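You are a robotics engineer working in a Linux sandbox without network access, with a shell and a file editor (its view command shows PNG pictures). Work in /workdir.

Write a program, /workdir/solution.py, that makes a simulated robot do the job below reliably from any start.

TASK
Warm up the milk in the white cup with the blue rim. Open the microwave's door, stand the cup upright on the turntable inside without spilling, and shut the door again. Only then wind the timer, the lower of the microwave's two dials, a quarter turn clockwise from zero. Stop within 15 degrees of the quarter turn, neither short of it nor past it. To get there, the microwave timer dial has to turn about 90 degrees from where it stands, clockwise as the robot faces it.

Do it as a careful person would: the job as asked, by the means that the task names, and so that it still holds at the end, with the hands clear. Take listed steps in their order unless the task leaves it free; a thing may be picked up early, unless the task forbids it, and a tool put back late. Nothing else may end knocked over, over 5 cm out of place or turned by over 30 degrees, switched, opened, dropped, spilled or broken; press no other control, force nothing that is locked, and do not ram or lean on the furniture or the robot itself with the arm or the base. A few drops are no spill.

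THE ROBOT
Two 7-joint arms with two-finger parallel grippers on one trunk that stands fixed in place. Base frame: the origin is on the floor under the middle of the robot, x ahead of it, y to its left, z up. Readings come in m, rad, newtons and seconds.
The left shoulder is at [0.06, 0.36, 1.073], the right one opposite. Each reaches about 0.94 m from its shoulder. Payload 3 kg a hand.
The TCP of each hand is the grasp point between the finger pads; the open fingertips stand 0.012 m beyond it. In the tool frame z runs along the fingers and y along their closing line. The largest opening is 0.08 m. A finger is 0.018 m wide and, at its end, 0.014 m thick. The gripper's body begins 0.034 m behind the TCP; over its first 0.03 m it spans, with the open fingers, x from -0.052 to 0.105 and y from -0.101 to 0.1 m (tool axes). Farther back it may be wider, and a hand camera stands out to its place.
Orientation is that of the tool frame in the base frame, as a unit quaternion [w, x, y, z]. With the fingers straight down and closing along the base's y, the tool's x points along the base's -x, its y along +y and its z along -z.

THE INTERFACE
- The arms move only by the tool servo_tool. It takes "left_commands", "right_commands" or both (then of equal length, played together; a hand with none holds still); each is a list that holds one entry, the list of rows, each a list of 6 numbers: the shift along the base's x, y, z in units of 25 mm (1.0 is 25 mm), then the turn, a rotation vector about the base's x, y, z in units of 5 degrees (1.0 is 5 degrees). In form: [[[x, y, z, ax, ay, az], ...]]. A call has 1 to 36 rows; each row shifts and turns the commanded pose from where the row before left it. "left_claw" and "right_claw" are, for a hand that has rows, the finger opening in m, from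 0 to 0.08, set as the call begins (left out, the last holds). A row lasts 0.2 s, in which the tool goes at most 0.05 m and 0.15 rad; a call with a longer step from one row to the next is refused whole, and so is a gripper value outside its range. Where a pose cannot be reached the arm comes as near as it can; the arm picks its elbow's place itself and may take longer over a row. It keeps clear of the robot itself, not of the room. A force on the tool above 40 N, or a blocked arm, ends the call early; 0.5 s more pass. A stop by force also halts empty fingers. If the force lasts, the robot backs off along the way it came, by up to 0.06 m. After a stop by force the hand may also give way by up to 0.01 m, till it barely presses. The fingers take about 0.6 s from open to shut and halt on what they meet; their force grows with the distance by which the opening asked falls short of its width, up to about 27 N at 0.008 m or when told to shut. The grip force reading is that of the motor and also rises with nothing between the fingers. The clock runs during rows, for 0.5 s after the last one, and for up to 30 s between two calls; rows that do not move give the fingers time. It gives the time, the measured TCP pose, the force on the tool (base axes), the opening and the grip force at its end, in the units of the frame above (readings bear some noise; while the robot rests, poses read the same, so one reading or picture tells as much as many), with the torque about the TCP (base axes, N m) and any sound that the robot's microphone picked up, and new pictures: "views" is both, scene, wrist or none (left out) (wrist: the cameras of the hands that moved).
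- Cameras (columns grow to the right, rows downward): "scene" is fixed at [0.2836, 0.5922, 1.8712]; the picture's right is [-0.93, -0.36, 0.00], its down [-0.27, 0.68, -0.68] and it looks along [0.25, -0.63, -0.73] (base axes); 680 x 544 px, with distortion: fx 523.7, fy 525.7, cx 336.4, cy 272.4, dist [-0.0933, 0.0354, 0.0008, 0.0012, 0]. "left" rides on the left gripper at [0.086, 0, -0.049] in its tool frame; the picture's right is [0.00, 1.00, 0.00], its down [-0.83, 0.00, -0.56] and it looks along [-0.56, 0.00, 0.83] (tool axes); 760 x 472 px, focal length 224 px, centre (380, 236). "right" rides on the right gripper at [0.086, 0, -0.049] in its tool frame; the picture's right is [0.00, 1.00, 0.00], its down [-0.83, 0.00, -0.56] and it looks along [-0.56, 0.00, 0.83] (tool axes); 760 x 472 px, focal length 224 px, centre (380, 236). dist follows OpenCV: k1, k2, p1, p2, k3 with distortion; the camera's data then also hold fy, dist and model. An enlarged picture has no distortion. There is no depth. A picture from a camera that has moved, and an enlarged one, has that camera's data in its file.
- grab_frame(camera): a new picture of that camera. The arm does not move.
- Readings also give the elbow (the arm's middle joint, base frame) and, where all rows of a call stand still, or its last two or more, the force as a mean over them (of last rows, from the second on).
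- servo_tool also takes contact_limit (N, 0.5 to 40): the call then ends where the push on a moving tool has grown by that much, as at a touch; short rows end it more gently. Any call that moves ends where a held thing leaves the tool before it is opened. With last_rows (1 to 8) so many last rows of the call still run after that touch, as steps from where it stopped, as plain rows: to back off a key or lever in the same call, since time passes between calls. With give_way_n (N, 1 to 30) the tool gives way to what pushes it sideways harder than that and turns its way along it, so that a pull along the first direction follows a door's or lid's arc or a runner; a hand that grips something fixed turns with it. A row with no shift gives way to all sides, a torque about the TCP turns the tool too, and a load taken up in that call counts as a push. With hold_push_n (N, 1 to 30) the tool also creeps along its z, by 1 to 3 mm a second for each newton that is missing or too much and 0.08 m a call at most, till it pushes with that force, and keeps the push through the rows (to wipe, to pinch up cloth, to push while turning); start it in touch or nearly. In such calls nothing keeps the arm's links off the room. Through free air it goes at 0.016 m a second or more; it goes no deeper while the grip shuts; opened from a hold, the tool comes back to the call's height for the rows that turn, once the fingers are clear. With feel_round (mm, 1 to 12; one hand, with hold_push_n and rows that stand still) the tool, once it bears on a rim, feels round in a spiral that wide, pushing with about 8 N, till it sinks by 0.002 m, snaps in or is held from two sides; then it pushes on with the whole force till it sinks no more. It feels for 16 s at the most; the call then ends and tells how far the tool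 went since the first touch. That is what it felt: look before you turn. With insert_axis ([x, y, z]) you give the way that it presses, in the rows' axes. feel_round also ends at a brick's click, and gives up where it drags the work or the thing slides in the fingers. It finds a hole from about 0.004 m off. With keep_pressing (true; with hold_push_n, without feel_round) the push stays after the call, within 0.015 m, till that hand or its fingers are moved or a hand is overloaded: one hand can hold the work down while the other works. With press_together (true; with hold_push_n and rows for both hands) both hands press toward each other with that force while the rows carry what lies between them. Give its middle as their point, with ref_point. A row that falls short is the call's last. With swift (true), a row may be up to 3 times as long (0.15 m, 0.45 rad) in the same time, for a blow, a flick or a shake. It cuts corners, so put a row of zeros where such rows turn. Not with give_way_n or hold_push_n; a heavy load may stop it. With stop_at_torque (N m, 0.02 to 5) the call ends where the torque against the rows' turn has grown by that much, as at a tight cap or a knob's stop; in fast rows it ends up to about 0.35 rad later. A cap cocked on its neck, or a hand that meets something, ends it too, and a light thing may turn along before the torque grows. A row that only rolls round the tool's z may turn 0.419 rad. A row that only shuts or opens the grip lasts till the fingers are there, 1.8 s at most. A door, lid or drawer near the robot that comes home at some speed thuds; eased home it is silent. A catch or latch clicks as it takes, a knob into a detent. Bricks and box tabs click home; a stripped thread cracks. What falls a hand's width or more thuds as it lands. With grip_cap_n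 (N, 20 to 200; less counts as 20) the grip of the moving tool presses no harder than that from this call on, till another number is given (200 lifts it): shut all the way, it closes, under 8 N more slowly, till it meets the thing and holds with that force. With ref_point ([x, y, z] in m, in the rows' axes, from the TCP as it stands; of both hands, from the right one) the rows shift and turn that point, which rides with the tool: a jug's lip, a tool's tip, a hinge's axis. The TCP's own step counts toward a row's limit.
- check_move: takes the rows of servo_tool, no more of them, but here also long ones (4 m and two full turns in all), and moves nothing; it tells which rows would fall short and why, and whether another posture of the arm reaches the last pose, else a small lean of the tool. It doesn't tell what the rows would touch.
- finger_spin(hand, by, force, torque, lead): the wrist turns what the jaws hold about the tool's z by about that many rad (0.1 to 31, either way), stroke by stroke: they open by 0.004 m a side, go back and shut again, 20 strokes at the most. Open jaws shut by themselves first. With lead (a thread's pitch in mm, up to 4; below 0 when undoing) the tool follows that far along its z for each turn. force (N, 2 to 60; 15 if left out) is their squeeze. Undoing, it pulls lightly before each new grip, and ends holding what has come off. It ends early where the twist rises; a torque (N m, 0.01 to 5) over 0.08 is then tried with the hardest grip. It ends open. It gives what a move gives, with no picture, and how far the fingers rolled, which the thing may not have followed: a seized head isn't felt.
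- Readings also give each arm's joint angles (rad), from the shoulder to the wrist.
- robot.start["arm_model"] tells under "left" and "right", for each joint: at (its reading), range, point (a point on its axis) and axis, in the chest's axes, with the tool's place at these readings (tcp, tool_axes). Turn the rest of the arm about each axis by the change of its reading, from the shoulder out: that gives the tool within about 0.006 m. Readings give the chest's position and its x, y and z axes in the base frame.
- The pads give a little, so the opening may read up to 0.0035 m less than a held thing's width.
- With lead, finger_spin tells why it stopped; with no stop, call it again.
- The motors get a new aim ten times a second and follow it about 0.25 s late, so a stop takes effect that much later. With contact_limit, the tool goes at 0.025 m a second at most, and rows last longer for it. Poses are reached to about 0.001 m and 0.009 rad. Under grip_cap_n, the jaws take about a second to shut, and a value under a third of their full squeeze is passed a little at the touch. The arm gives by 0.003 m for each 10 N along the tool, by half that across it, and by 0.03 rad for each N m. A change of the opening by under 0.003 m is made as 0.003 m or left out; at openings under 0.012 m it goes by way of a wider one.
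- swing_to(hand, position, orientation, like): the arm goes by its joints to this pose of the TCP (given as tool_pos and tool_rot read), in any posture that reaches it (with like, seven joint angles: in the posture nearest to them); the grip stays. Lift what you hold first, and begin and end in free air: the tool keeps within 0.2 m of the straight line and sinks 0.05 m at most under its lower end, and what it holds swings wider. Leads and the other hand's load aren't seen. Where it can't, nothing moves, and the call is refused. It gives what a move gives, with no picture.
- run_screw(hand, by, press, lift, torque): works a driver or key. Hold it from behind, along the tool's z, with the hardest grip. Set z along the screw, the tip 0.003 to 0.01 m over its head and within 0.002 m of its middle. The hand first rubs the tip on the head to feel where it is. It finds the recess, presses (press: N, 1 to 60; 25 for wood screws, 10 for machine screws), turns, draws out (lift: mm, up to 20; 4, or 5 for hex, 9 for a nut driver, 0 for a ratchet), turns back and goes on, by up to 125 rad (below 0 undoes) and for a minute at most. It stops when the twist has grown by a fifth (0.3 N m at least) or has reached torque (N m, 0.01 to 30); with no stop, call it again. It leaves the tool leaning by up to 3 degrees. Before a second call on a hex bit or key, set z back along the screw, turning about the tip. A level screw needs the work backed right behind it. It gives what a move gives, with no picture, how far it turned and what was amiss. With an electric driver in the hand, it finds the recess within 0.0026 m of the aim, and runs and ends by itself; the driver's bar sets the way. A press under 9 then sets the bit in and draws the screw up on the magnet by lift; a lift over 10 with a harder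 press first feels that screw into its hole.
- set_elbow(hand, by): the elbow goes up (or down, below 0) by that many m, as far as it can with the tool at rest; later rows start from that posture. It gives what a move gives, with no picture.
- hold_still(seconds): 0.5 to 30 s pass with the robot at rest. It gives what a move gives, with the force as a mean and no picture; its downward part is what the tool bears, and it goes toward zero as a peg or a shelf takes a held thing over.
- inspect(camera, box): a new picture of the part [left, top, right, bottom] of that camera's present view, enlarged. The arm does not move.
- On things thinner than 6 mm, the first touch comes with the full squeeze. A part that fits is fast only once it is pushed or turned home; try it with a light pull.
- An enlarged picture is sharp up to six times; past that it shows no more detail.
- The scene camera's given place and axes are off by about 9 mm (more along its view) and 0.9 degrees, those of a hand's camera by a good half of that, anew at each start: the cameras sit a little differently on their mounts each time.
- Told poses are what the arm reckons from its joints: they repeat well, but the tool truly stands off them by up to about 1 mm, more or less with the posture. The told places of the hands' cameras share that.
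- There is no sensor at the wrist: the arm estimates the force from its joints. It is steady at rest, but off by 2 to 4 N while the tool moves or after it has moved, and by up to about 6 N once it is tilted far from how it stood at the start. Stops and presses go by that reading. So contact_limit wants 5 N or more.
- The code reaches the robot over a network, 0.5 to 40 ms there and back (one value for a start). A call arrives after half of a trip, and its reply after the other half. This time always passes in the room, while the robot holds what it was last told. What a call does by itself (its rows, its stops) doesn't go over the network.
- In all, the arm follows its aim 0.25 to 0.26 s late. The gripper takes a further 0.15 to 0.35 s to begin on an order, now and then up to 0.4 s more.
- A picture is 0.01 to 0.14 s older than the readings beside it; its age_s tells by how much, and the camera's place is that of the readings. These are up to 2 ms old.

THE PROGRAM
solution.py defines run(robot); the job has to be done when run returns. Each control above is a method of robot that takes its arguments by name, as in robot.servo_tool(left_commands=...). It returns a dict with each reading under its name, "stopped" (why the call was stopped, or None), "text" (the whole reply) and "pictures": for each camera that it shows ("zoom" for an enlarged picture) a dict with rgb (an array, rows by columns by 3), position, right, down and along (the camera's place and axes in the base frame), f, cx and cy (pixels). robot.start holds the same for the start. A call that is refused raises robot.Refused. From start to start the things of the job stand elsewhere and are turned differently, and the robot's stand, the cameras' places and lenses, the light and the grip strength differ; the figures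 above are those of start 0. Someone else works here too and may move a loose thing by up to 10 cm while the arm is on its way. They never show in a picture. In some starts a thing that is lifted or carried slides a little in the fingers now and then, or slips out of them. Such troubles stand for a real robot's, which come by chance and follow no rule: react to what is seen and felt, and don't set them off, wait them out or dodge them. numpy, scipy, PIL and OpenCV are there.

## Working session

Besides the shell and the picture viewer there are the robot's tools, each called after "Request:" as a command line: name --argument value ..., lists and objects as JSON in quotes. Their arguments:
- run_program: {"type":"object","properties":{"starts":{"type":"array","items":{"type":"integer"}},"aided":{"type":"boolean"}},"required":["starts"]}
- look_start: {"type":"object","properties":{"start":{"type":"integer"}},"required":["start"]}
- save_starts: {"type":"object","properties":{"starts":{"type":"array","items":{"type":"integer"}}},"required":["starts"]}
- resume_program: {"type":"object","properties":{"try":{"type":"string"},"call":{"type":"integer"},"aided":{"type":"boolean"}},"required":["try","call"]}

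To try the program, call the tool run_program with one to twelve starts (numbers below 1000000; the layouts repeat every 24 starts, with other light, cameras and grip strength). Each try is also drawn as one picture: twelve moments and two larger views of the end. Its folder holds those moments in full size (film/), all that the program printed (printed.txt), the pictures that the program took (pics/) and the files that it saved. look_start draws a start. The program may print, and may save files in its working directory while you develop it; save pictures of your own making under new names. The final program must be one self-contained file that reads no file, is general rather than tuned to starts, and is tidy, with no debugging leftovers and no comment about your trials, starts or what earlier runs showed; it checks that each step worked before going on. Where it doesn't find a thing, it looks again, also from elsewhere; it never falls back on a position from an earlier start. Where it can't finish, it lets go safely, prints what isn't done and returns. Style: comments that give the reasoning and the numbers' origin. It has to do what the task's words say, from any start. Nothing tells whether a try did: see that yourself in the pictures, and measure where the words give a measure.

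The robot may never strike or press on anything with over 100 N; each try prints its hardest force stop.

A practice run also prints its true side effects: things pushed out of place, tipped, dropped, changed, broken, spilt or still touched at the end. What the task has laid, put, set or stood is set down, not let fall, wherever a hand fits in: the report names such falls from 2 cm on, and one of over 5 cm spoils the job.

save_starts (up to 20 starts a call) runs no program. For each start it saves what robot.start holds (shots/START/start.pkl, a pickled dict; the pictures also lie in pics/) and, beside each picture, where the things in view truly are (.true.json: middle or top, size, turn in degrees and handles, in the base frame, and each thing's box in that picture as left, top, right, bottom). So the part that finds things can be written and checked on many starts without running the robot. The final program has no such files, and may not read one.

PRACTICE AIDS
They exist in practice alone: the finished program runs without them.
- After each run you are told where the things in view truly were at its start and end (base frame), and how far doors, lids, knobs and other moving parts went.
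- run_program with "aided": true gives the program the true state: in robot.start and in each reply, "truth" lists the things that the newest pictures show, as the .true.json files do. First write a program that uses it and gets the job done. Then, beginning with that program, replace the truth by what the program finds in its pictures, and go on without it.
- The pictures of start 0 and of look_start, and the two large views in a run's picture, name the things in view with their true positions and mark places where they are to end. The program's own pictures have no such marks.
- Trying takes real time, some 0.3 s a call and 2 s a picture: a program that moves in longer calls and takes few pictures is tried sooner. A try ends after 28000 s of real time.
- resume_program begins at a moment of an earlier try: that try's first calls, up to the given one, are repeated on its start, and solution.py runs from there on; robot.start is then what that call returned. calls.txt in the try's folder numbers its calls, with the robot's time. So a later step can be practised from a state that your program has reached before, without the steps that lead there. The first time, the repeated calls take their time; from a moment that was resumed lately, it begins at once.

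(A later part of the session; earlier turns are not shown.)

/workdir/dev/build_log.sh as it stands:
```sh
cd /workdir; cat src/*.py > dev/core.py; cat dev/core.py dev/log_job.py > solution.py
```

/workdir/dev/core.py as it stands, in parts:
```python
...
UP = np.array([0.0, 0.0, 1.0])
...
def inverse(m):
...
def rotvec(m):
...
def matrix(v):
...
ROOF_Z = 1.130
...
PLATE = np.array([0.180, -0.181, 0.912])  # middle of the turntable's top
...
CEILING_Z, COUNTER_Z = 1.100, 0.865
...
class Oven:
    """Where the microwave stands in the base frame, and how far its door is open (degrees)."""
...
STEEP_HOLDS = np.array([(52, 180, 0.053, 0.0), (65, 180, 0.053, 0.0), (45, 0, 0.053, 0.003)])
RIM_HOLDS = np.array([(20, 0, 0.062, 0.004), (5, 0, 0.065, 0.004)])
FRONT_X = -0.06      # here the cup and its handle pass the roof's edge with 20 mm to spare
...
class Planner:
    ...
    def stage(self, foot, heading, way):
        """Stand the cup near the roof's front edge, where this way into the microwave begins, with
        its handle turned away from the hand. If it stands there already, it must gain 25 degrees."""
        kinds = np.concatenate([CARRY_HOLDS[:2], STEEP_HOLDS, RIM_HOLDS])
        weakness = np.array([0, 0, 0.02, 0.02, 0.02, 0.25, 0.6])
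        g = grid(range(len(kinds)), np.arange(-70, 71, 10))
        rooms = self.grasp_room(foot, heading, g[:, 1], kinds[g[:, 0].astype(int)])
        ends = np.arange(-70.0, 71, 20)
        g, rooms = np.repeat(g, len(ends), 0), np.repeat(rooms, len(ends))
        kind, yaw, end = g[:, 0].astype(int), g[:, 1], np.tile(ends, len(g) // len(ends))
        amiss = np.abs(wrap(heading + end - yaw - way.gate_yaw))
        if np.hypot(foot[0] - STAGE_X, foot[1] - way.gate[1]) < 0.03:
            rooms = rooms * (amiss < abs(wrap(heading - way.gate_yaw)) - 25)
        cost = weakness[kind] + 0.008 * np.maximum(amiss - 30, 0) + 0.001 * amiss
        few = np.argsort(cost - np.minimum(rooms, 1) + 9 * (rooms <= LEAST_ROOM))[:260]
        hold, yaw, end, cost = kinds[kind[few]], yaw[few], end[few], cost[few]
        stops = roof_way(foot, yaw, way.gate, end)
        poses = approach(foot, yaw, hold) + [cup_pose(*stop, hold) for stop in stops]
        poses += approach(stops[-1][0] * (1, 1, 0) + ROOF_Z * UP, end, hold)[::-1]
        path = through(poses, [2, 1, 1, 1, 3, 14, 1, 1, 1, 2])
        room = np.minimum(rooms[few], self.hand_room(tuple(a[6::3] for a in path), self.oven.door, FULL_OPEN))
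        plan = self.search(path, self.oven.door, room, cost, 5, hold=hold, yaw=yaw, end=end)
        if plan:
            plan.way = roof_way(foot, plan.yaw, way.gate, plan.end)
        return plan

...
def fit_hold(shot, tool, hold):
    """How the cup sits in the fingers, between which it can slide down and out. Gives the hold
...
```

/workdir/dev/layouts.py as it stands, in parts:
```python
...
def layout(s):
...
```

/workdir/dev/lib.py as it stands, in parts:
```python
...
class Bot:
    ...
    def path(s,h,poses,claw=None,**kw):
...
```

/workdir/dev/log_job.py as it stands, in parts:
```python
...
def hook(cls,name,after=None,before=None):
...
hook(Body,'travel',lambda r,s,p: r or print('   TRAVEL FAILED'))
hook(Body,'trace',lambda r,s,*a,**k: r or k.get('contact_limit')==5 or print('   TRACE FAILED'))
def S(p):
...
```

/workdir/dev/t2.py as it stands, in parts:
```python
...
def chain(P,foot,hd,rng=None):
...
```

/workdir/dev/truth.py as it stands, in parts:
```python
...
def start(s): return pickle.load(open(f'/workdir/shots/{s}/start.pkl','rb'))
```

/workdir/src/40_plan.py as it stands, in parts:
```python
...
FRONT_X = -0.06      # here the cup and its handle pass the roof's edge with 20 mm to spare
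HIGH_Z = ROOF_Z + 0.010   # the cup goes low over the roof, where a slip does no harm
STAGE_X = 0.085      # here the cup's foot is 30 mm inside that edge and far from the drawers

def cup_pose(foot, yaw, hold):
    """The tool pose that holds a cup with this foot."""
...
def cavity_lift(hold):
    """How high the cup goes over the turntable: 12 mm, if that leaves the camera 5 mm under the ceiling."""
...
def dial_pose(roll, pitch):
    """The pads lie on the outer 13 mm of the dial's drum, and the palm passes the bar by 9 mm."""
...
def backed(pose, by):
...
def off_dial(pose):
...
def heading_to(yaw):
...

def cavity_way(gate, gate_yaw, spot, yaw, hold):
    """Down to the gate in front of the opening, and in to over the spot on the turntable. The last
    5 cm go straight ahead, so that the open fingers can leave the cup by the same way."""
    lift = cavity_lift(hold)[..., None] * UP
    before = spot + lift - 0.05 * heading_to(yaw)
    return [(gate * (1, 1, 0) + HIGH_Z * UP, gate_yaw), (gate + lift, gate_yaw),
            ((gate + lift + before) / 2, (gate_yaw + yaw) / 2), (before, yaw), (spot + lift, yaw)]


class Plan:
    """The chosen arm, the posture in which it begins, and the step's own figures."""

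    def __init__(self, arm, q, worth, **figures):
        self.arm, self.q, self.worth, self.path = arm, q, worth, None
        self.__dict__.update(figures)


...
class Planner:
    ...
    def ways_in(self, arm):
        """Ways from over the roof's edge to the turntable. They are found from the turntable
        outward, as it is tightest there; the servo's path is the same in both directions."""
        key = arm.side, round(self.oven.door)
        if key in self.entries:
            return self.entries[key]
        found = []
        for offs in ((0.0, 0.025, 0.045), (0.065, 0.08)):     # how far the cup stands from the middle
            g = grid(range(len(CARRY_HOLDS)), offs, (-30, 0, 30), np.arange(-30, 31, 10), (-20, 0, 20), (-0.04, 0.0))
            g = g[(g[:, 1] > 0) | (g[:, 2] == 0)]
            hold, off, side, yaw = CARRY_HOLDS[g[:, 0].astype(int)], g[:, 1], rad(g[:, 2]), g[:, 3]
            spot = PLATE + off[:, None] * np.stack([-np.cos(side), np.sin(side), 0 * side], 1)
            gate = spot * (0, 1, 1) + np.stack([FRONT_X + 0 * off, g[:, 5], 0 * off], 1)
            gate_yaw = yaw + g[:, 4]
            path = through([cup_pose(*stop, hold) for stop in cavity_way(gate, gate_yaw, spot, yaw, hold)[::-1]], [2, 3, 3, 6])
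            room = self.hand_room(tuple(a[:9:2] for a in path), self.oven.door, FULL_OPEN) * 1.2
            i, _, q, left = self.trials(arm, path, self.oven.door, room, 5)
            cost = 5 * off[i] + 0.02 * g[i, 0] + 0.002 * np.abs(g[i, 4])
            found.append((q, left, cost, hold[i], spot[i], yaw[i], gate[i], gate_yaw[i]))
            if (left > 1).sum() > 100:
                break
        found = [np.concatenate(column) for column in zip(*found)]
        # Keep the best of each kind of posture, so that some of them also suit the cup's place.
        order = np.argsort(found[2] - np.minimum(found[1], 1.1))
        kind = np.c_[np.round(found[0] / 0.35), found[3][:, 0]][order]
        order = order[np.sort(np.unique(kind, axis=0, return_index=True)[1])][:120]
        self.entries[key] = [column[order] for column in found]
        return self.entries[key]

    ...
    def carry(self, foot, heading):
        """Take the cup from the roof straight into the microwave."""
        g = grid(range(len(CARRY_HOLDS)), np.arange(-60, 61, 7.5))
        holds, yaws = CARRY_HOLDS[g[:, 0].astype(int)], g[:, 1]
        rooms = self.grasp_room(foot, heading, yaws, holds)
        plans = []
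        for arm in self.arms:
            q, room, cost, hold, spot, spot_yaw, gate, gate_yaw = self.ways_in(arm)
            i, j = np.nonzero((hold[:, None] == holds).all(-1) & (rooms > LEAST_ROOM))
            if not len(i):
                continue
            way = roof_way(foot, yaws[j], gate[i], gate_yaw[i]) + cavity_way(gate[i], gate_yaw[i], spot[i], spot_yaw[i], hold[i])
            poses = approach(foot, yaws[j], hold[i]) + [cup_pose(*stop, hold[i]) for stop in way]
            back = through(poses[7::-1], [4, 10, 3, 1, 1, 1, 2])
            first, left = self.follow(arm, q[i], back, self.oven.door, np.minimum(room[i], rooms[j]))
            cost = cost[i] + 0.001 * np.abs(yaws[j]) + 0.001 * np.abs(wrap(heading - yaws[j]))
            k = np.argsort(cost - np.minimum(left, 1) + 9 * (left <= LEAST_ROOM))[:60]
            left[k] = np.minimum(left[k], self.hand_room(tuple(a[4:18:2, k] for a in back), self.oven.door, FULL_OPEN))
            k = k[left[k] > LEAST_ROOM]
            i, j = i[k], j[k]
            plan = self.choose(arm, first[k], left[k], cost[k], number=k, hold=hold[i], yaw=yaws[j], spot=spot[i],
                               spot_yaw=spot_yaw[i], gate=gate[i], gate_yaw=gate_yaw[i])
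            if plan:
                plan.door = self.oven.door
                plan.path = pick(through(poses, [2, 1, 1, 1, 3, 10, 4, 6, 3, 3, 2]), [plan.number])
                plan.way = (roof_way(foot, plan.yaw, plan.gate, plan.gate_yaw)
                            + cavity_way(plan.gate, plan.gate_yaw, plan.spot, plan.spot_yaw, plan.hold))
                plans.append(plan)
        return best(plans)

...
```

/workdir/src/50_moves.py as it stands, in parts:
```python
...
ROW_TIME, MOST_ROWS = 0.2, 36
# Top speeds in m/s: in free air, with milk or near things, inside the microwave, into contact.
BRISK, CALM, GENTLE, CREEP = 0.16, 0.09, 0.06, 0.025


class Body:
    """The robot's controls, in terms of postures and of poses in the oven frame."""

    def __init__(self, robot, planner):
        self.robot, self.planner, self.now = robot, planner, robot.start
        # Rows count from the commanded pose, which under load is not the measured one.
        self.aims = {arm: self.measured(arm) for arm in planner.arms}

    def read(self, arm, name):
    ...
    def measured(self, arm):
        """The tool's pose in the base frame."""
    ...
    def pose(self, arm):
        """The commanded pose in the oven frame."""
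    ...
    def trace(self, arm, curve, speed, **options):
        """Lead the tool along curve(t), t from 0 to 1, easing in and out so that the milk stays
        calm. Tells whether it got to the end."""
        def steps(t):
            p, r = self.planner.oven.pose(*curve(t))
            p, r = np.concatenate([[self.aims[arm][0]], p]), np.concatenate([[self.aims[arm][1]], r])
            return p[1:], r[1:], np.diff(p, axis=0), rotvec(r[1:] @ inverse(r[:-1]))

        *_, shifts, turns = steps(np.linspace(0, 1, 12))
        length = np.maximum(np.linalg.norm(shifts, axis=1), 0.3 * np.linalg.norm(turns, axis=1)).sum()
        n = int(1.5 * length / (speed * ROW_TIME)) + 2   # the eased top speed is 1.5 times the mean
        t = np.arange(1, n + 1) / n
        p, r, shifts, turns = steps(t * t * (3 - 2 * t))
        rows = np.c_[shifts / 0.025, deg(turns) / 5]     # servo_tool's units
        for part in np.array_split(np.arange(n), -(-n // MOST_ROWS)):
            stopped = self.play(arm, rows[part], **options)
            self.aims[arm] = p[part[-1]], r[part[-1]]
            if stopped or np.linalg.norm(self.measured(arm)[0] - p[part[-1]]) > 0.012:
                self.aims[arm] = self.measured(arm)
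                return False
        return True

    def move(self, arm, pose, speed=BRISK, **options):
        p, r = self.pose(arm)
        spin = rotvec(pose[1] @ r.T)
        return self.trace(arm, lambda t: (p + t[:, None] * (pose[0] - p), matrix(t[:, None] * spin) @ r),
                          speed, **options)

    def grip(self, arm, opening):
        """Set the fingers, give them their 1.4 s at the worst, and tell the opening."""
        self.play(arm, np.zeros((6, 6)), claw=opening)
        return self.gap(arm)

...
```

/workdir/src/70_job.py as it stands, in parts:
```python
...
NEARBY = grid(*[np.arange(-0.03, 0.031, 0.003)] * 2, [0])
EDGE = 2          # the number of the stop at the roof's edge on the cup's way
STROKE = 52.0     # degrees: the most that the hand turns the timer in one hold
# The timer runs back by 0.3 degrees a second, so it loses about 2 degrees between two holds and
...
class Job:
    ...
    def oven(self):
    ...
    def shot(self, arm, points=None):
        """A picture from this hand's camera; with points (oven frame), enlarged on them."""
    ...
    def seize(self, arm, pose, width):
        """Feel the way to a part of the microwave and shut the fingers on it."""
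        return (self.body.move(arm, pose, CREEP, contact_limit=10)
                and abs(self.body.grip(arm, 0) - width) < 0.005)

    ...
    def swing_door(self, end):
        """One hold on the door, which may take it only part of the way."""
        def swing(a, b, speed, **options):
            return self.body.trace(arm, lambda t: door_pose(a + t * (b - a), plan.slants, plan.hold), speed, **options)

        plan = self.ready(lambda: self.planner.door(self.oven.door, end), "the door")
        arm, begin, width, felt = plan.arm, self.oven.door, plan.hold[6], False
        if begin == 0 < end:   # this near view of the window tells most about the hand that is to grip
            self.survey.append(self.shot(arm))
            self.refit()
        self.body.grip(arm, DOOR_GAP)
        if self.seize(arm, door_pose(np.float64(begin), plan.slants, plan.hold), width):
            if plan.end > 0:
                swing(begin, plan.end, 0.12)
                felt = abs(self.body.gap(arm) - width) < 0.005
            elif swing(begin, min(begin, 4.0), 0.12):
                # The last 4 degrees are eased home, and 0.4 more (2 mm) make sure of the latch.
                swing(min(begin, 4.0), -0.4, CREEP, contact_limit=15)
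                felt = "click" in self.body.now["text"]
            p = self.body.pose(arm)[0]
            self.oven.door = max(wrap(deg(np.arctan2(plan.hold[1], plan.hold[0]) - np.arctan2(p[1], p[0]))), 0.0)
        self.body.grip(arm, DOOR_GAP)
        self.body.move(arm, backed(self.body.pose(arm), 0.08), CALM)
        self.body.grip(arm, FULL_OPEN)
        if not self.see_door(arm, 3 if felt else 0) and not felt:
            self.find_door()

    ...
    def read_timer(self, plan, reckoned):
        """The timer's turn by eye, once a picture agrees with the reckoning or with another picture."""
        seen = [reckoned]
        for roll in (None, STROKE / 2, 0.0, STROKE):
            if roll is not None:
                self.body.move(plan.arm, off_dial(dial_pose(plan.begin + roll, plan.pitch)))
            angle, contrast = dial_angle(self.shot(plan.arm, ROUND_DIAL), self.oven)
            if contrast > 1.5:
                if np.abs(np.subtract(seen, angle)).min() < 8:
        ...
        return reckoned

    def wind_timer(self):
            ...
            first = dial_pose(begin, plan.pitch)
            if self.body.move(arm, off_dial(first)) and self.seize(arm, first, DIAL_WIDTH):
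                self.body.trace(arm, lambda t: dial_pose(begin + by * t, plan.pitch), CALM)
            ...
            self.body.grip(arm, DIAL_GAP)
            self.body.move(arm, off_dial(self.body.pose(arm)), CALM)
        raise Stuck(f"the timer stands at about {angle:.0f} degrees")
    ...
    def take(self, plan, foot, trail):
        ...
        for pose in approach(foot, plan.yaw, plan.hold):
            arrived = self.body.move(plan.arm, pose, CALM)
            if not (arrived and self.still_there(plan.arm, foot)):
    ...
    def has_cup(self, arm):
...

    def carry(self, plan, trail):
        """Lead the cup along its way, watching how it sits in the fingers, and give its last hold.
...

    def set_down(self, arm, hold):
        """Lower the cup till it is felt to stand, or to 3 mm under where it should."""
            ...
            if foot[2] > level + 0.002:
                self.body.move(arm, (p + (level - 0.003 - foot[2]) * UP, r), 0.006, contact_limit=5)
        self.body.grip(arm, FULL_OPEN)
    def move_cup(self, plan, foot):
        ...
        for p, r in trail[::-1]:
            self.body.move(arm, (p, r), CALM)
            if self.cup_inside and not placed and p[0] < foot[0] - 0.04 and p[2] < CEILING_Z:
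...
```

```bash
cd /workdir && cp -r src dev/src_v2 && python - <<'EOF'
import re
def sub(f,a,b,n=1):
    s=open(f).read(); assert s.count(a)>=1,(f,a); s=s.replace(a,b) if n==0 else s.replace(a,b,n); open(f,'w').write(s)
def block(f,a,b,new):
    s=open(f).read(); i=s.index(a); j=s.index(b,i); open(f,'w').write(s[:i]+new+s[j:])
f='src/50_moves.py'
sub(f,"BRISK, CALM, GENTLE, CREEP = 0.16,","BRISK, CALM, GENTLE, CREEP = 0.2,")
block(f,"    def move(self","    def grip(",'''    def move(self, arm, poses, speed, **options):
        """Go through these poses in straight lines, with no halt between them."""
        def curve(t):
            legs = np.interp(t * lengths.sum(), np.r_[0, lengths.cumsum()], np.arange(len(p)))
            k = np.minimum(legs.astype(int), len(poses) - 1)
            part = (legs - k)[:, None]
            return p[k] + part * shifts[k], matrix(part * turns[k]) @ r[k]

        p, r = (np.array(column) for column in zip(self.pose(arm), *poses))
        shifts, turns, lengths = strides(p, r)
        return self.trace(arm, curve, speed, **options)

''')
block(f,"        def steps(t):","        rows = np.c_",'''        def poses(t):
            p, r = self.planner.oven.pose(*curve(t))
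            return np.r_[[self.aims[arm][0]], p], np.r_[[self.aims[arm][1]], r]

        length = strides(*poses(np.linspace(0, 1, 50)))[2].sum()
        n = int(1.5 * length / (speed * ROW_TIME)) + 2   # the eased top speed is 1.5 times the mean
        t = np.arange(1, n + 1) / n
        p, r = poses(t * t * (3 - 2 * t))
        shifts, turns, _ = strides(p, r)
''')
sub(f,'''            self.aims[arm] = p[part[-1]], r[part[-1]]
            if stopped or np.linalg.norm(self.measured(arm)[0] - p[part[-1]]) > 0.012:''','''            self.aims[arm] = p[part[-1] + 1], r[part[-1] + 1]
            if stopped or np.linalg.norm(self.measured(arm)[0] - self.aims[arm][0]) > 0.012:''')
sub(f,'''class Body:''','''def strides(p, r):
    """The shifts and turns from each pose to the next, and their lengths (0.3 m of lever for a turn)."""
    shifts, turns = np.diff(p, axis=0), rotvec(r[1:] @ inverse(r[:-1]))
    return shifts, turns, np.maximum(np.linalg.norm(shifts, axis=1), 0.3 * np.linalg.norm(turns, axis=1)) + 1e-9


def passed(poses, place):
    """Those of a row of poses that lie behind a tool which has stopped at this place on the way."""
    p = np.array([pose[0] for pose in poses])
    to = np.linalg.norm(p - place, axis=1)
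    return poses[:(to[:-1] + to[1:] - np.linalg.norm(np.diff(p, axis=0), axis=1)).argmin() + 1]


class Body:''')
f='src/40_plan.py'
sub(f,'''STAGE_X = 0.085 ''','''SILL_X = 0.06        # here the cup stands firmly on the turntable, and the camera is not yet inside
STAGE_X = 0.085 ''')
block(f,"def cavity_way(","class Plan:",'''def cavity_way(gate, gate_yaw, spot, yaw, hold):
    """Down to the gate in front of the opening, and in over the sill to the spot on the turntable.
    The last 5 cm go straight ahead, so that the open fingers can leave the cup by the same way."""
    lift = cavity_lift(hold)[..., None] * UP
    before = spot - 0.05 * heading_to(yaw)
    part = np.minimum((SILL_X - FRONT_X) / (before[..., 0] - FRONT_X), 1)
    sill = gate + part[..., None] * (before - gate)
    return [(gate * (1, 1, 0) + HIGH_Z * UP, gate_yaw), (gate + lift, gate_yaw),
            (sill + lift, gate_yaw + part * (yaw - gate_yaw)), (before + lift, yaw), (spot + lift, yaw)]


''')
sub(f,"hold)[::-1]], [2, 3, 3, 6])","hold)[::-1]], [2, 2, 4, 6])")
sub(f,"[2, 1, 1, 1, 3, 10, 4, 6, 3, 3, 2]","[2, 1, 1, 1, 3, 10, 4, 6, 4, 2, 2]")
f='src/70_job.py'
sub(f,"EDGE = 2          # the number of the stop at the roof's edge on the cup's way\n","")
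sub(f,"self.body.move(arm, pose, CREEP, contact_limit=10)","self.body.move(arm, [pose], CREEP, contact_limit=10)")
sub(f,"self.body.move(arm, backed(self.body.pose(arm), 0.08), CALM)","self.body.move(arm, [backed(self.body.pose(arm), 0.08)], CALM)")
sub(f,"self.body.move(plan.arm, off_dial(dial_pose(plan.begin + roll, plan.pitch)))","self.body.move(plan.arm, [off_dial(dial_pose(plan.begin + roll, plan.pitch))], BRISK)")
sub(f,"self.body.move(arm, off_dial(first))","self.body.move(arm, [off_dial(first)], BRISK)")
sub(f,"self.body.move(arm, off_dial(self.body.pose(arm)), CALM)","self.body.move(arm, [off_dial(self.body.pose(arm))], CALM)")
sub(f,"self.body.move(plan.arm, pose, CALM)","self.body.move(plan.arm, [pose], CALM)")
sub(f,"self.body.move(arm, (p + (level - 0.003 - foot[2]) * UP, r), 0.006, contact_limit=5)","self.body.move(arm, [(p + (level - 0.003 - foot[2]) * UP, r)], 0.006, contact_limit=5)")
sub(f,"self.body.move(arm, (p, r), CALM)","self.body.move(arm, [(p, r)], CALM)")
block(f,"    def carry(self, plan, trail):","    def set_down(",'''    def see_hold(self, arm, expected):
        """How the cup sits in the fingers, and the share of its rim that fits."""
        if expected[1] == 180:   # the camera is under the rim, and only the fingers tell of the cup
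            return expected, 1.0
        return fit_hold(self.shot(arm), self.body.measured(arm), expected)

    def cross(self, arm, poses, trail):
        """From the roof's edge to the turntable's in one sweep, as nothing bears a cup that slips
        in between. If the arm is hindered, the cup goes back to the roof."""
        poses = [self.body.pose(arm)] + poses
        arrived = self.body.move(arm, poses[1:], BRISK)
        behind = poses if arrived else passed(poses, self.body.pose(arm)[0])
        trail[:] = behind[1:]
        if not arrived and self.has_cup(arm):
            self.body.move(arm, behind[::-1], CALM)
        return arrived

    def carry(self, plan, trail):
        """Lead the cup along its way, watching how it sits in the fingers, and give its last hold.
        While it is still over the roof, a slide that is seen or felt is worth a fresh grip."""
        arm, slide, gap, poses = plan.arm, np.zeros(4), self.body.gap(plan.arm), []
        first, _ = self.see_hold(arm, plan.hold)   # slides count from here, which cancels the camera's error
        for foot, yaw in plan.way:
            hold, low = plan.hold + slide, foot[2] < CEILING_Z
            poses.append(cup_pose(np.r_[foot[:2], PLATE[2] + cavity_lift(hold)] if low else foot, yaw, hold))
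            if foot[0] < 0:
                continue
            if len(poses) > 1:
                arrived = self.cross(arm, poses, trail)
            else:
                arrived = self.body.move(arm, poses, GENTLE if low else CALM)
                trail += poses * arrived
            poses = []
            if not (arrived and self.has_cup(arm)):
                break
            seen, share = self.see_hold(arm, first + slide)
            slide = seen - first if share > 0.4 else slide
            # The opening reads steady to 0.1 mm for as long as the cup keeps its seat.
            loose = share <= 0.4 or np.abs(slide).max() > 0.005 or abs(self.body.gap(arm) - gap) > 0.0004
            if loose and not low and self.grips < 7:
                break
        return plan.hold + slide

''')
s=open('dev/log_job.py').read()
s=s.replace("hook(Body,'trace',lambda r,s,*a,**k: r or k.get('contact_limit')==5","hook(Body,'trace',lambda r,s,*a,**k: r or k.get('contact_limit') in (5,15)")
open('dev/log_job.py','w').write(s)
EOF
sh dev/build_log.sh; grep -n "body.move(\|self.move(" src/*.py | cut -c1-150; python dev/t2.py 0 1 2 15 16
```

```text
src/70_job.py:107:        return (self.body.move(arm, [pose], CREEP, contact_limit=10)
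src/70_job.py:148:        self.body.move(arm, [backed(self.body.pose(arm), 0.08)], CALM)
src/70_job.py:165:                self.body.move(plan.arm, [off_dial(dial_pose(plan.begin + roll, plan.pitch))], BRISK)
src/70_job.py:185:            if self.body.move(arm, [off_dial(first)], BRISK) and self.seize(arm, first, DIAL_WIDTH):
src/70_job.py:189:            self.body.move(arm, [off_dial(self.body.pose(arm))], CALM)
src/70_job.py:234:            arrived = self.body.move(plan.arm, [pose], CALM)
src/70_job.py:253:        arrived = self.body.move(arm, poses[1:], BRISK)
src/70_job.py:257:            self.body.move(arm, behind[::-1], CALM)
src/70_job.py:273:                arrived = self.body.move(arm, poses, GENTLE if low else CALM)
src/70_job.py:293:                self.body.move(arm, [(p + (level - 0.003 - foot[2]) * UP, r)], 0.006, contact_limit=5)
src/70_job.py:312:            self.body.move(arm, [(p, r)], CALM)
OK  1 0 [ 0.115 -0.153] -139 st L1.85 p45/53 ->161; st L1.82 p45/53 ->112; st L1.27 p45/53 ->83; carry R0.99 p18 off0.065 4s
OK  2 0 [ 0.124 -0.365] 81 carry L0.99 p18 off0.045 3s
OK  15 0 [ 0.179 -0.202] 104 st L1.16 p5/65 ->75; carry L0.98 p26 off0.045 3s
OK  16 0 [ 0.129 -0.104] 80 carry L0.78 p18 off0.080 2s
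```

```bash
cd /workdir && grep -h BAD /tmp/a.txt /tmp/b.txt > dev/bad.txt; cat > dev/t5.py <<'EOF'
import sys,re; sys.path.insert(0,'/workdir/dev')
from t2 import *
Ps={}
for x in open('/workdir/dev/bad.txt'):
    v=[float(t) for t in re.findall(r'-?\d+\.?\d*',x)]; s=int(v[0])
    if s not in Ps:
        P=Ps[s]=Planner(start(s)); P.oven=Oven(*layout(s)[0]); P.oven.door=99.
    ok,txt=chain(Ps[s],np.array([v[2],v[3],ROOF_Z]),v[4]); print(ok,s,v[2:5],txt[:90] if ok else '')
EOF
python - <<'EOF'
s=open('dev/core.py').read()
s=s.replace("RIM_HOLDS = np.array([(20, 0, 0.062, 0.004), (5, 0, 0.065, 0.004)])","RIM_HOLDS = np.array([(20, 0, 0.062, 0.004), (5, 0, 0.065, 0.004),(12,0,.049,.018),(6,0,.052,.018),(20,0,.042,.018)])").replace("0.25, 0.6])","0.25, 0.6,.7,.7,.7])")
open('dev/core.py','w').write(s)
EOF
python dev/t5.py; sh dev/build_log.sh
```

```text
True 2 [0.2, -0.362, 80.0] st L1.00 p20/42 ->90; carry L0.99 p18 off0.045
True 2 [0.214, -0.401, 90.0] st R0.45 p12/49 ->90; carry L0.99 p18 off0.045
False 6 [0.229, -0.209, -18.0] 
False 6 [0.22, -0.188, -12.0] 
False 8 [0.239, -0.209, 4.0] 
False 10 [0.192, -0.228, 131.0] 
False 10 [0.269, -0.308, 130.0] 
False 10 [0.223, -0.218, 163.0] 
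True 16 [0.214, -0.07, 76.0] st L0.91 p12/49 ->46; carry L0.83 p26 off0.080
False 18 [0.193, -0.239, -174.0] 
False 18 [0.199, -0.214, -171.0] 
False 20 [0.227, -0.332, -118.0] 
False 20 [0.199, -0.282, -137.0] 
False 20 [0.22, -0.382, -113.0] 
False 20 [0.205, -0.322, -127.0] 
False 7 [0.243, -0.139, 3.0] 
False 9 [0.233, -0.378, 59.0] 
False 9 [0.26, -0.392, 95.0] 
False 9 [0.243, -0.405, 90.0] 
False 9 [0.241, -0.355, 63.0] 
False 15 [0.201, -0.119, 120.0] 
False 15 [0.247, -0.178, 102.0] 
False 15 [0.247, -0.155, 117.0] 
False 15 [0.234, -0.227, 110.0] 
False 23 [0.207, -0.291, -100.0] 
False 23 [0.236, -0.345, -99.0] 
False 23 [0.257, -0.293, -81.0] 
False 23 [0.244, -0.311, -97.0] 
False 23 [0.223, -0.385, -95.0] 
True 23 [0.2, -0.368, -102.0] st R0.59 p20/42 ->-52; carry R0.99 p18 off0.000
```

Request:
run_program --starts '[75,76,77,78,79,80,81,82,83,87,88,97]' --aided true

```text
start 75: the program ran to its end; ended at 227 s after 131 calls; force stops 0; side effects: none; picture: runs/018_start75/film.png
truly, at the start (base frame, m): microwave door middle [0.806, -0.254, 1.001], turned to 0.0 degrees (shut 0.0, open 100.0); coffee cup middle [0.909, -0.294, 1.16], turned -98.0 degrees; microwave timer dial middle [0.778, -0.484, 0.957], turned to 0.0 degrees (shut 0.0, open 300.0)
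truly, at the end (base frame, m): microwave door middle [0.806, -0.254, 1.001], turned to -0.0 degrees (shut 0.0, open 100.0); coffee cup middle [0.986, -0.258, 0.942], turned 17.0 degrees; microwave timer dial middle [0.778, -0.484, 0.957], turned to 90.1 degrees (shut 0.0, open 300.0)
truly, parts that move: microwave door turns from 0 (shut) to 100 (open) degrees: 0 at the start, 0 to 99.4 on the way, -0 at the end; microwave timer dial turns from 0 (shut) to 300 (open) degrees: 0 at the start, 0 to 93.3 on the way, 90.1 at the end; microwave power dial turns from 0 (shut) to 180 (open) degrees: 180 at the start, 180 to 180 on the way, 180 at the end; caraway drawer slides from 0 (shut) to 117 (open) mm: 0 at the start, 0 to 0 on the way, 0 at the end; pepper drawer slides from 0 (shut) to 117 (open) mm: 0 at the start, 0 to 0 on the way, 0 at the end; microwave turntable turns from 0 (shut) to 90 (open) degrees: 0 at the start, 0 to 965.6 on the way, 965.6 at the end; dresser left drawer slides from 0 (shut) to 328 (open) mm: 0 at the start, 0 to 0 on the way, 0 at the end; cloves drawer slides from 0 (shut) to 117 (open) mm: 0 at the start, 0 to 0 on the way, 0 at the end
The milk is in the microwave, the door is shut and the timer is wound.

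start 76: the program ran to its end; ended at 323 s after 176 calls; force stops 0; side effects: none; picture: runs/018_start76/film.png
truly, at the start (base frame, m): microwave door middle [0.706, 0.046, 1.001], turned to 0.0 degrees (shut 0.0, open 100.0); coffee cup middle [0.739, -0.166, 1.16], turned 113.0 degrees; microwave timer dial middle [0.678, -0.184, 0.957], turned to 0.0 degrees (shut 0.0, open 300.0)
truly, at the end (base frame, m): microwave door middle [0.706, 0.046, 1.001], turned to 0.0 degrees (shut 0.0, open 100.0); coffee cup middle [0.856, 0.038, 0.942], turned 175.0 degrees; microwave timer dial middle [0.678, -0.184, 0.957], turned to 86.6 degrees (shut 0.0, open 300.0)
truly, parts that move: microwave door turns from 0 (shut) to 100 (open) degrees: 0 at the start, 0 to 99.8 on the way, 0 at the end; microwave timer dial turns from 0 (shut) to 300 (open) degrees: 0 at the start, 0 to 90.3 on the way, 86.6 at the end; microwave power dial turns from 0 (shut) to 180 (open) degrees: 180 at the start, 180 to 180 on the way, 180 at the end; pepper drawer slides from 0 (shut) to 117 (open) mm: 0 at the start, 0 to 0 on the way, 0 at the end; fennel drawer slides from 0 (shut) to 117 (open) mm: 0 at the start, 0 to 0 on the way, 0 at the end; caraway drawer slides from 0 (shut) to 117 (open) mm: 0 at the start, 0 to 0 on the way, 0 at the end; ginger drawer slides from 0 (shut) to 117 (open) mm: 0 at the start, 0 to 0 on the way, 0 at the end; nutmeg drawer slides from 0 (shut) to 117 (open) mm: 0 at the start, 0 to 0 on the way, 0 at the end
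   TRAVEL FAILED
   TRAVEL FAILED
   TRAVEL FAILED
   dial seen 89.0 contrast 5.90 true 89.4
      reach left  t 322.8 [-1.162 -0.353 -0.031  2.004 -0.007  1.695 -0.288] astray 0.004 cpu 0.5
The milk is in the microwave, the door is shut and the timer is wound.

start 77: the program ran to its end; ended at 248 s after 131 calls; force stops 0; side effects: none; picture: runs/018_start77/film.png
truly, at the start (base frame, m): microwave door middle [0.706, 0.146, 1.001], turned to 0.0 degrees (shut 0.0, open 100.0); coffee cup middle [0.805, 0.075, 1.16], turned -62.0 degrees; microwave timer dial middle [0.678, -0.084, 0.957], turned to 0.0 degrees (shut 0.0, open 300.0); microwave power dial middle [0.678, -0.084, 1.054], turned to 180.0 degrees (shut 0.0, open 180.0)
truly, at the end (base frame, m): microwave door middle [0.706, 0.146, 1.001], turned to -0.0 degrees (shut 0.0, open 100.0); coffee cup middle [0.882, 0.149, 0.942], turned 45.0 degrees; microwave timer dial middle [0.678, -0.084, 0.957], turned to 89.6 degrees (shut 0.0, open 300.0)
truly, parts that move: microwave door turns from 0 (shut) to 100 (open) degrees: 0 at the start, 0 to 98.8 on the way, -0 at the end; microwave timer dial turns from 0 (shut) to 300 (open) degrees: 0 at the start, 0 to 92.9 on the way, 89.6 at the end; microwave power dial turns from 0 (shut) to 180 (open) degrees: 180 at the start, 180 to 180 on the way, 180 at the end; lovage drawer slides from 0 (shut) to 117 (open) mm: 0 at the start, 0 to 0 on the way, 0 at the end; soda maker head slides from 0 (shut) to 36 (open) mm: 0.6 at the start, 0.6 to 0.6 on the way, 0.6 at the end; ginger drawer slides from 0 (shut) to 117 (open) mm: 0 at the start, 0 to 0 on the way, 0 at the end; caraway drawer slides from 0 (shut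) to 117 (open) mm: 0 at the start, 0 to 0 on the way, 0 at the end; paprika drawer slides from 0 (shut) to 117 (open) mm: 0 at the start, 0 to 0 on the way, 0 at the end
The milk is in the microwave, the door is shut and the timer is wound.

start 78: the program ran to its end; ended at 236 s after 134 calls; force stops 0; side effects: none; picture: runs/018_start78/film.png
truly, at the start (base frame, m): microwave door middle [0.806, -0.254, 1.001], turned to 0.0 degrees (shut 0.0, open 100.0); coffee cup middle [0.946, -0.299, 1.16], turned -1.0 degrees; microwave plate top [0.972, -0.263, 0.912], turned -90.0 degrees; microwave timer dial middle [0.778, -0.484, 0.957], turned to 0.0 degrees (shut 0.0, open 300.0)
truly, at the end (base frame, m): microwave door middle [0.806, -0.254, 1.001], turned to -0.0 degrees (shut 0.0, open 100.0); coffee cup middle [0.976, -0.247, 0.942], turned 72.0 degrees; microwave timer dial middle [0.778, -0.484, 0.957], turned to 89.5 degrees (shut 0.0, open 300.0)
truly, parts that move: microwave door turns from 0 (shut) to 100 (open) degrees: 0 at the start, 0 to 99.2 on the way, -0 at the end; microwave timer dial turns from 0 (shut) to 300 (open) degrees: 0 at the start, 0 to 92.6 on the way, 89.5 at the end; microwave power dial turns from 0 (shut) to 180 (open) degrees: 180 at the start, 180 to 180 on the way, 180 at the end; caraway drawer slides from 0 (shut) to 117 (open) mm: 0 at the start, 0 to 0 on the way, 0 at the end; microwave turntable turns from 0 (shut) to 90 (open) degrees: 0 at the start, 0 to 978.1 on the way, 978.1 at the end; dresser left drawer slides from 0 (shut) to 328 (open) mm: 0 at the start, 0 to 0 on the way, 0 at the end; pepper drawer slides from 0 (shut) to 117 (open) mm: 0 at the start, 0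 to 0 on the way, 0 at the end; cloves drawer slides from 0 (shut) to 117 (open) mm: 0 at the start, 0 to 0 on the way, 0 at the end
The milk is in the microwave, the door is shut and the timer is wound.

start 79: the program ran to its end; ended at 235 s after 133 calls; force stops 0; side effects: none; picture: runs/018_start79/film.png
truly, at the start (base frame, m): microwave door middle [0.756, 0.196, 1.001], turned to 0.0 degrees (shut 0.0, open 100.0); coffee cup middle [0.914, 0.265, 1.16], turned 17.0 degrees; microwave plate top [0.922, 0.188, 0.912], turned -90.0 degrees; microwave timer dial middle [0.728, -0.033, 0.957], turned to 0.0 degrees (shut 0.0, open 300.0)
truly, at the end (base frame, m): microwave door middle [0.756, 0.196, 1.001], turned to 0.0 degrees (shut 0.0, open 100.0); coffee cup middle [0.911, 0.182, 0.942], turned 86.0 degrees; microwave timer dial middle [0.728, -0.033, 0.957], turned to 90.1 degrees (shut 0.0, open 300.0)
truly, parts that move: microwave door turns from 0 (shut) to 100 (open) degrees: 0 at the start, 0 to 99.3 on the way, 0 at the end; microwave timer dial turns from 0 (shut) to 300 (open) degrees: 0 at the start, 0 to 93.1 on the way, 90.1 at the end; soda maker gas button slides from 0 (shut) to 4 (open) mm: -0 at the start, -0 to -0 on the way, -0 at the end; soda maker head slides from 0 (shut) to 36 (open) mm: 0.6 at the start, 0.6 to 0.6 on the way, 0.6 at the end; microwave power dial turns from 0 (shut) to 180 (open) degrees: 180 at the start, 180 to 180 on the way, 180 at the end; ginger drawer slides from 0 (shut) to 117 (open) mm: 0 at the start, 0 to 0 on the way, 0 at the end; paprika drawer slides from 0 (shut) to 117 (open) mm: 0 at the start, 0 to 0 on the way, 0 at the end; caraway drawer slides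 from 0 (shut) to 117 (open) mm: 0 at the start, 0 to 0 on the way, 0 at the end
The milk is in the microwave, the door is shut and the timer is wound.

start 80: the program ran to its end; ended at 246 s after 133 calls; force stops 0; side effects: none; picture: runs/018_start80/film.png
truly, at the start (base frame, m): microwave door middle [0.706, 0.146, 1.001], turned to 0.0 degrees (shut 0.0, open 100.0); coffee cup middle [0.856, 0.101, 1.16], turned 1.0 degrees; microwave timer dial middle [0.678, -0.084, 0.957], turned to 0.0 degrees (shut 0.0, open 300.0)
truly, at the end (base frame, m): microwave door middle [0.706, 0.146, 1.001], turned to 0.0 degrees (shut 0.0, open 100.0); coffee cup middle [0.856, 0.144, 0.942], turned 156.0 degrees; microwave timer dial middle [0.678, -0.084, 0.957], turned to 87.7 degrees (shut 0.0, open 300.0)
truly, parts that move: microwave door turns from 0 (shut) to 100 (open) degrees: 0 at the start, 0 to 98.9 on the way, 0 at the end; microwave timer dial turns from 0 (shut) to 300 (open) degrees: 0 at the start, 0 to 91.4 on the way, 87.7 at the end; soda maker gas button slides from 0 (shut) to 4 (open) mm: -0 at the start, -0 to -0 on the way, -0 at the end; soda maker head slides from 0 (shut) to 36 (open) mm: 0.6 at the start, 0.6 to 0.6 on the way, 0.6 at the end; microwave power dial turns from 0 (shut) to 180 (open) degrees: 180 at the start, 180 to 180 on the way, 180 at the end; ginger drawer slides from 0 (shut) to 117 (open) mm: 0 at the start, 0 to 0 on the way, 0 at the end; caraway drawer slides from 0 (shut) to 117 (open) mm: 0 at the start, 0 to 0 on the way, 0 at the end; paprika drawer slides from 0 (shut) to 117 (open) mm: 0 at the start, 0 to 0 on the way, 0 at the end
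The milk is in the microwave, the door is shut and the timer is wound.

start 81: the program ran to its end; ended at 265 s after 145 calls; force stops 0; side effects: none; picture: runs/018_start81/film.png
truly, at the start (base frame, m): microwave door middle [0.706, -0.054, 1.001], turned to 0.0 degrees (shut 0.0, open 100.0); coffee cup middle [0.869, -0.294, 1.16], turned 79.0 degrees; microwave timer dial middle [0.678, -0.284, 0.957], turned to 0.0 degrees (shut 0.0, open 300.0)
truly, at the end (base frame, m): microwave door middle [0.706, -0.054, 1.001], turned to -0.0 degrees (shut 0.0, open 100.0); coffee cup middle [0.858, -0.065, 0.942], turned 81.0 degrees; microwave timer dial middle [0.678, -0.284, 0.957], turned to 87.3 degrees (shut 0.0, open 300.0)
truly, parts that move: microwave door turns from 0 (shut) to 100 (open) degrees: 0 at the start, 0 to 99.2 on the way, -0 at the end; microwave timer dial turns from 0 (shut) to 300 (open) degrees: 0 at the start, 0 to 92.7 on the way, 87.3 at the end; microwave power dial turns from 0 (shut) to 180 (open) degrees: 180 at the start, 180 to 180 on the way, 180 at the end; nutmeg drawer slides from 0 (shut) to 117 (open) mm: 0 at the start, 0 to 0 on the way, 0 at the end; caraway drawer slides from 0 (shut) to 117 (open) mm: 0 at the start, 0 to 0 on the way, 0 at the end; cloves drawer slides from 0 (shut) to 117 (open) mm: 0 at the start, 0 to 0 on the way, 0 at the end; microwave turntable turns from 0 (shut) to 90 (open) degrees: 0 at the start, 0 to 935.6 on the way, 935.6 at the end; pepper drawer slides from 0 (shut) to 117 (open) mm: 0 at the start, 0 to 0 on the way, 0 at the end
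The milk is in the microwave, the door is shut and the timer is wound.

start 82: the program ran to its end; ended at 387 s after 252 calls; force stops 0; side effects: none; picture: runs/018_start82/film.png
truly, at the start (base frame, m): microwave door middle [0.706, -0.054, 1.001], turned to 0.0 degrees (shut 0.0, open 100.0); coffee cup middle [0.854, -0.164, 1.16], turned 147.0 degrees; microwave timer dial middle [0.678, -0.284, 0.957], turned to 0.0 degrees (shut 0.0, open 300.0); microwave power dial middle [0.678, -0.284, 1.054], turned to 180.0 degrees (shut 0.0, open 180.0)
truly, at the end (base frame, m): microwave door middle [0.706, -0.054, 1.001], turned to -0.0 degrees (shut 0.0, open 100.0); coffee cup middle [0.869, -0.08, 0.942], turned -97.0 degrees; microwave timer dial middle [0.678, -0.284, 0.957], turned to 88.8 degrees (shut 0.0, open 300.0)
truly, parts that move: microwave door turns from 0 (shut) to 100 (open) degrees: 0 at the start, 0 to 99.6 on the way, -0 at the end; microwave timer dial turns from 0 (shut) to 300 (open) degrees: 0 at the start, 0 to 93 on the way, 88.8 at the end; microwave power dial turns from 0 (shut) to 180 (open) degrees: 180 at the start, 180 to 180 on the way, 180 at the end; caraway drawer slides from 0 (shut) to 117 (open) mm: 0 at the start, 0 to 0 on the way, 0 at the end; nutmeg drawer slides from 0 (shut) to 117 (open) mm: 0 at the start, 0 to 0 on the way, 0 at the end; ginger drawer slides from 0 (shut) to 117 (open) mm: 0 at the start, 0 to 0 on the way, 0 at the end; paprika drawer slides from 0 (shut) to 117 (open) mm: 0 at the start, 0 to 0 on the way, 0 at the end; microwave turntable turns from 0 (shut) to 90 (open) degrees: 0 at the start, 0 to 908.5 on the way, 908.5 at the end
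The milk is in the microwave, the door is shut and the timer is wound.

start 83: the program ran to its end; ended at 234 s after 132 calls; force stops 0; side effects: none; picture: runs/018_start83/film.png
truly, at the start (base frame, m): microwave door middle [0.806, 0.346, 1.001], turned to 0.0 degrees (shut 0.0, open 100.0); coffee cup middle [0.862, 0.362, 1.16], turned 75.0 degrees; microwave timer dial middle [0.778, 0.116, 0.957], turned to 0.0 degrees (shut 0.0, open 300.0)
truly, at the end (base frame, m): microwave door middle [0.806, 0.346, 1.001], turned to 0.0 degrees (shut 0.0, open 100.0); coffee cup middle [0.954, 0.334, 0.942], turned 105.0 degrees; microwave timer dial middle [0.778, 0.116, 0.957], turned to 89.1 degrees (shut 0.0, open 300.0)
truly, parts that move: microwave door turns from 0 (shut) to 100 (open) degrees: 0 at the start, 0 to 99.4 on the way, 0 at the end; microwave timer dial turns from 0 (shut) to 300 (open) degrees: 0 at the start, 0 to 92.2 on the way, 89.1 at the end; soda maker gas button slides from 0 (shut) to 4 (open) mm: -0 at the start, -0 to -0 on the way, -0 at the end; soda maker head slides from 0 (shut) to 36 (open) mm: 0.6 at the start, 0.6 to 0.6 on the way, 0.6 at the end; microwave power dial turns from 0 (shut) to 180 (open) degrees: 180 at the start, 180 to 180 on the way, 180 at the end; nutmeg drawer slides from 0 (shut) to 117 (open) mm: 0 at the start, 0 to 0 on the way, 0 at the end; caraway drawer slides from 0 (shut) to 117 (open) mm: 0 at the start, 0 to 0 on the way, 0 at the end; paprika drawer slides from 0 (shut) to 117 (open) mm: 0 at the start, 0 to 0 on the way, 0 at the end
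The milk is in the microwave, the door is shut and the timer is wound.

start 87: the program ran to its end; ended at 344 s after 214 calls; force stops 0; side effects: none; picture: runs/018_start87/film.png
truly, at the start (base frame, m): microwave door middle [0.679, 0.249, 1.001], turned to 0.0 degrees (shut 0.0, open 100.0); coffee cup middle [0.803, 0.353, 1.16], turned 149.0 degrees; microwave timer dial middle [0.822, 0.067, 0.957], turned to 0.0 degrees (shut 0.0, open 300.0); fennel drawer middle [0.737, 0.512, 1.34], slid to 0.0 (shut 0.0, open 0.117); dinner plate middle [0.798, 0.472, 1.464], turned -134.0 degrees; dinner plate middle [0.797, 0.472, 1.437], turned -136.0 degrees; dinner plate middle [0.798, 0.473, 1.455], turned -134.0 degrees; dinner plate middle [0.798, 0.472, 1.446], turned -136.0 degrees; dinner plate middle [0.798, 0.472, 1.428], turned -137.0 degrees
truly, at the end (base frame, m): microwave door middle [0.679, 0.249, 1.001], turned to -0.0 degrees (shut 0.0, open 100.0); coffee cup middle [0.779, 0.316, 0.942], turned -179.0 degrees; microwave timer dial middle [0.822, 0.067, 0.957], turned to 89.8 degrees (shut 0.0, open 300.0); hand brush middle [0.353, 0.862, 0.924], turned -135.0 degrees; poker middle [0.287, 0.947, 0.893], turned -132.0 degrees
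truly, parts that move: microwave door turns from 0 (shut) to 100 (open) degrees: 0 at the start, 0 to 99 on the way, -0 at the end; microwave timer dial turns from 0 (shut) to 300 (open) degrees: 0 at the start, 0 to 92.8 on the way, 89.8 at the end; fennel drawer slides from 0 (shut) to 117 (open) mm: 0 at the start, 0 to 0 on the way, 0 at the end; pepper drawer slides from 0 (shut) to 117 (open) mm: 0 at the start, 0 to 0 on the way, 0 at the end; caraway drawer slides from 0 (shut) to 117 (open) mm: 0 at the start, 0 to 0 on the way, 0 at the end; ginger drawer slides from 0 (shut) to 117 (open) mm: 0 at the start, 0 to 0 on the way, 0 at the end; nutmeg drawer slides from 0 (shut) to 117 (open) mm: 0 at the start, 0 to 0 on the way, 0 at the end; paprika drawer slides from 0 (shut) to 117 (open) mm: 0 at the start, 0 to 0 on the way, 0 at the end
      play 19 t 166.5 left [-0.0288 -0.1994  1.1832] F [1.1, -0.9, 0.1] T [-0.16, -0.04, 0.15] gap 0.0171 0.1 STOP stopped in row 6 (left hand): the h
   TRACE FAILED
   dial seen 92.0 contrast 5.50 true 92.0
      reach right  t 343.7 [-1.147 -0.353 -0.045  2.002 -0.01   1.696 -0.283] astray 0.006 cpu 0.0
The milk is in the microwave, the door is shut and the timer is wound.

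start 88: the program ran to its end; ended at 258 s after 143 calls; force stops 0; side effects: none; picture: runs/018_start88/film.png
truly, at the start (base frame, m): microwave door middle [0.749, 0.249, 1.001], turned to 0.0 degrees (shut 0.0, open 100.0); coffee cup middle [0.774, 0.392, 1.16], turned 125.0 degrees; microwave timer dial middle [0.892, 0.067, 0.957], turned to 0.0 degrees (shut 0.0, open 300.0)
truly, at the end (base frame, m): microwave door middle [0.749, 0.249, 1.001], turned to -0.0 degrees (shut 0.0, open 100.0); coffee cup middle [0.901, 0.293, 0.942], turned -174.0 degrees; microwave timer dial middle [0.892, 0.067, 0.957], turned to 90.2 degrees (shut 0.0, open 300.0); hand brush middle [0.424, 0.863, 0.924], turned -135.0 degrees
truly, parts that move: microwave door turns from 0 (shut) to 100 (open) degrees: 0 at the start, 0 to 99.2 on the way, -0 at the end; microwave timer dial turns from 0 (shut) to 300 (open) degrees: 0 at the start, 0 to 93.1 on the way, 90.2 at the end; fennel drawer slides from 0 (shut) to 117 (open) mm: 0 at the start, 0 to 0 on the way, 0 at the end; pepper drawer slides from 0 (shut) to 117 (open) mm: 0 at the start, 0 to 0 on the way, 0 at the end; ginger drawer slides from 0 (shut) to 117 (open) mm: 0 at the start, 0 to 0 on the way, 0 at the end; caraway drawer slides from 0 (shut) to 117 (open) mm: 0 at the start, 0 to 0 on the way, 0 at the end; microwave power dial turns from 0 (shut) to 180 (open) degrees: 180 at the start, 180 to 180 on the way, 180 at the end; nutmeg drawer slides from 0 (shut) to 117 (open) mm: 0 at the start, 0 to 0 on the way, 0 at the end
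The milk is in the microwave, the door is shut and the timer is wound.

start 97: the program ran to its end; ended at 325 s after 206 calls; force stops 0; side effects: none; picture: runs/018_start97/film.png
truly, at the start (base frame, m): microwave door middle [0.749, 0.108, 1.001], turned to 0.0 degrees (shut 0.0, open 100.0); coffee cup middle [0.806, 0.176, 1.16], turned -94.0 degrees; microwave timer dial middle [0.892, -0.074, 0.957], turned to 0.0 degrees (shut 0.0, open 300.0)
truly, at the end (base frame, m): microwave door middle [0.749, 0.108, 1.001], turned to -0.0 degrees (shut 0.0, open 100.0); coffee cup middle [0.856, 0.165, 0.942], turned 6.0 degrees; microwave timer dial middle [0.892, -0.074, 0.957], turned to 90.0 degrees (shut 0.0, open 300.0); hand brush middle [0.424, 0.721, 0.924], turned -135.0 degrees; lighter trigger middle [0.26, 0.91, 0.91], slid to -0.0 (shut 0.0, open 0.005); stick lighter middle [0.232, 0.882, 0.895], turned -135.0 degrees; poker middle [0.358, 0.806, 0.893], turned -132.0 degrees; kindling stick middle [0.148, 0.982, 0.893], turned -138.0 degrees; kindling stick middle [0.115, 1.012, 0.893], turned -137.0 degrees
truly, parts that move: microwave door turns from 0 (shut) to 100 (open) degrees: 0 at the start, 0 to 98.9 on the way, -0 at the end; microwave timer dial turns from 0 (shut) to 300 (open) degrees: 0 at the start, 0 to 92.4 on the way, 90 at the end; fennel drawer slides from 0 (shut) to 117 (open) mm: 0 at the start, 0 to 0 on the way, 0 at the end; pepper drawer slides from 0 (shut) to 117 (open) mm: 0 at the start, 0 to 0 on the way, 0 at the end; ginger drawer slides from 0 (shut) to 117 (open) mm: 0 at the start, 0 to 0 on the way, 0 at the end; caraway drawer slides from 0 (shut) to 117 (open) mm: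 0 at the start, 0 to 0 on the way, 0 at the end; microwave power dial turns from 0 (shut) to 180 (open) degrees: 180 at the start, 180 to 180 on the way, 180 at the end; nutmeg drawer slides from 0 (shut) to 117 (open) mm: 0 at the start, 0 to 0 on the way, 0 at the end
      HOP FAILED 0.06 right [-0.96   0.031  1.304  2.246  2.11   0.653 -0.213] [-0.0699  0.0075  0.4062  2.2512  2.1142  0.6776 -0.1941] None
   dial seen 92.0 contrast 11.96 true 91.9
      reach right  t 324.8 [-1.157 -0.353 -0.035  2.002 -0.01   1.696 -0.29 ] astray 0.005 cpu 0.0
The milk is in the microwave, the door is shut and the timer is wound.
```

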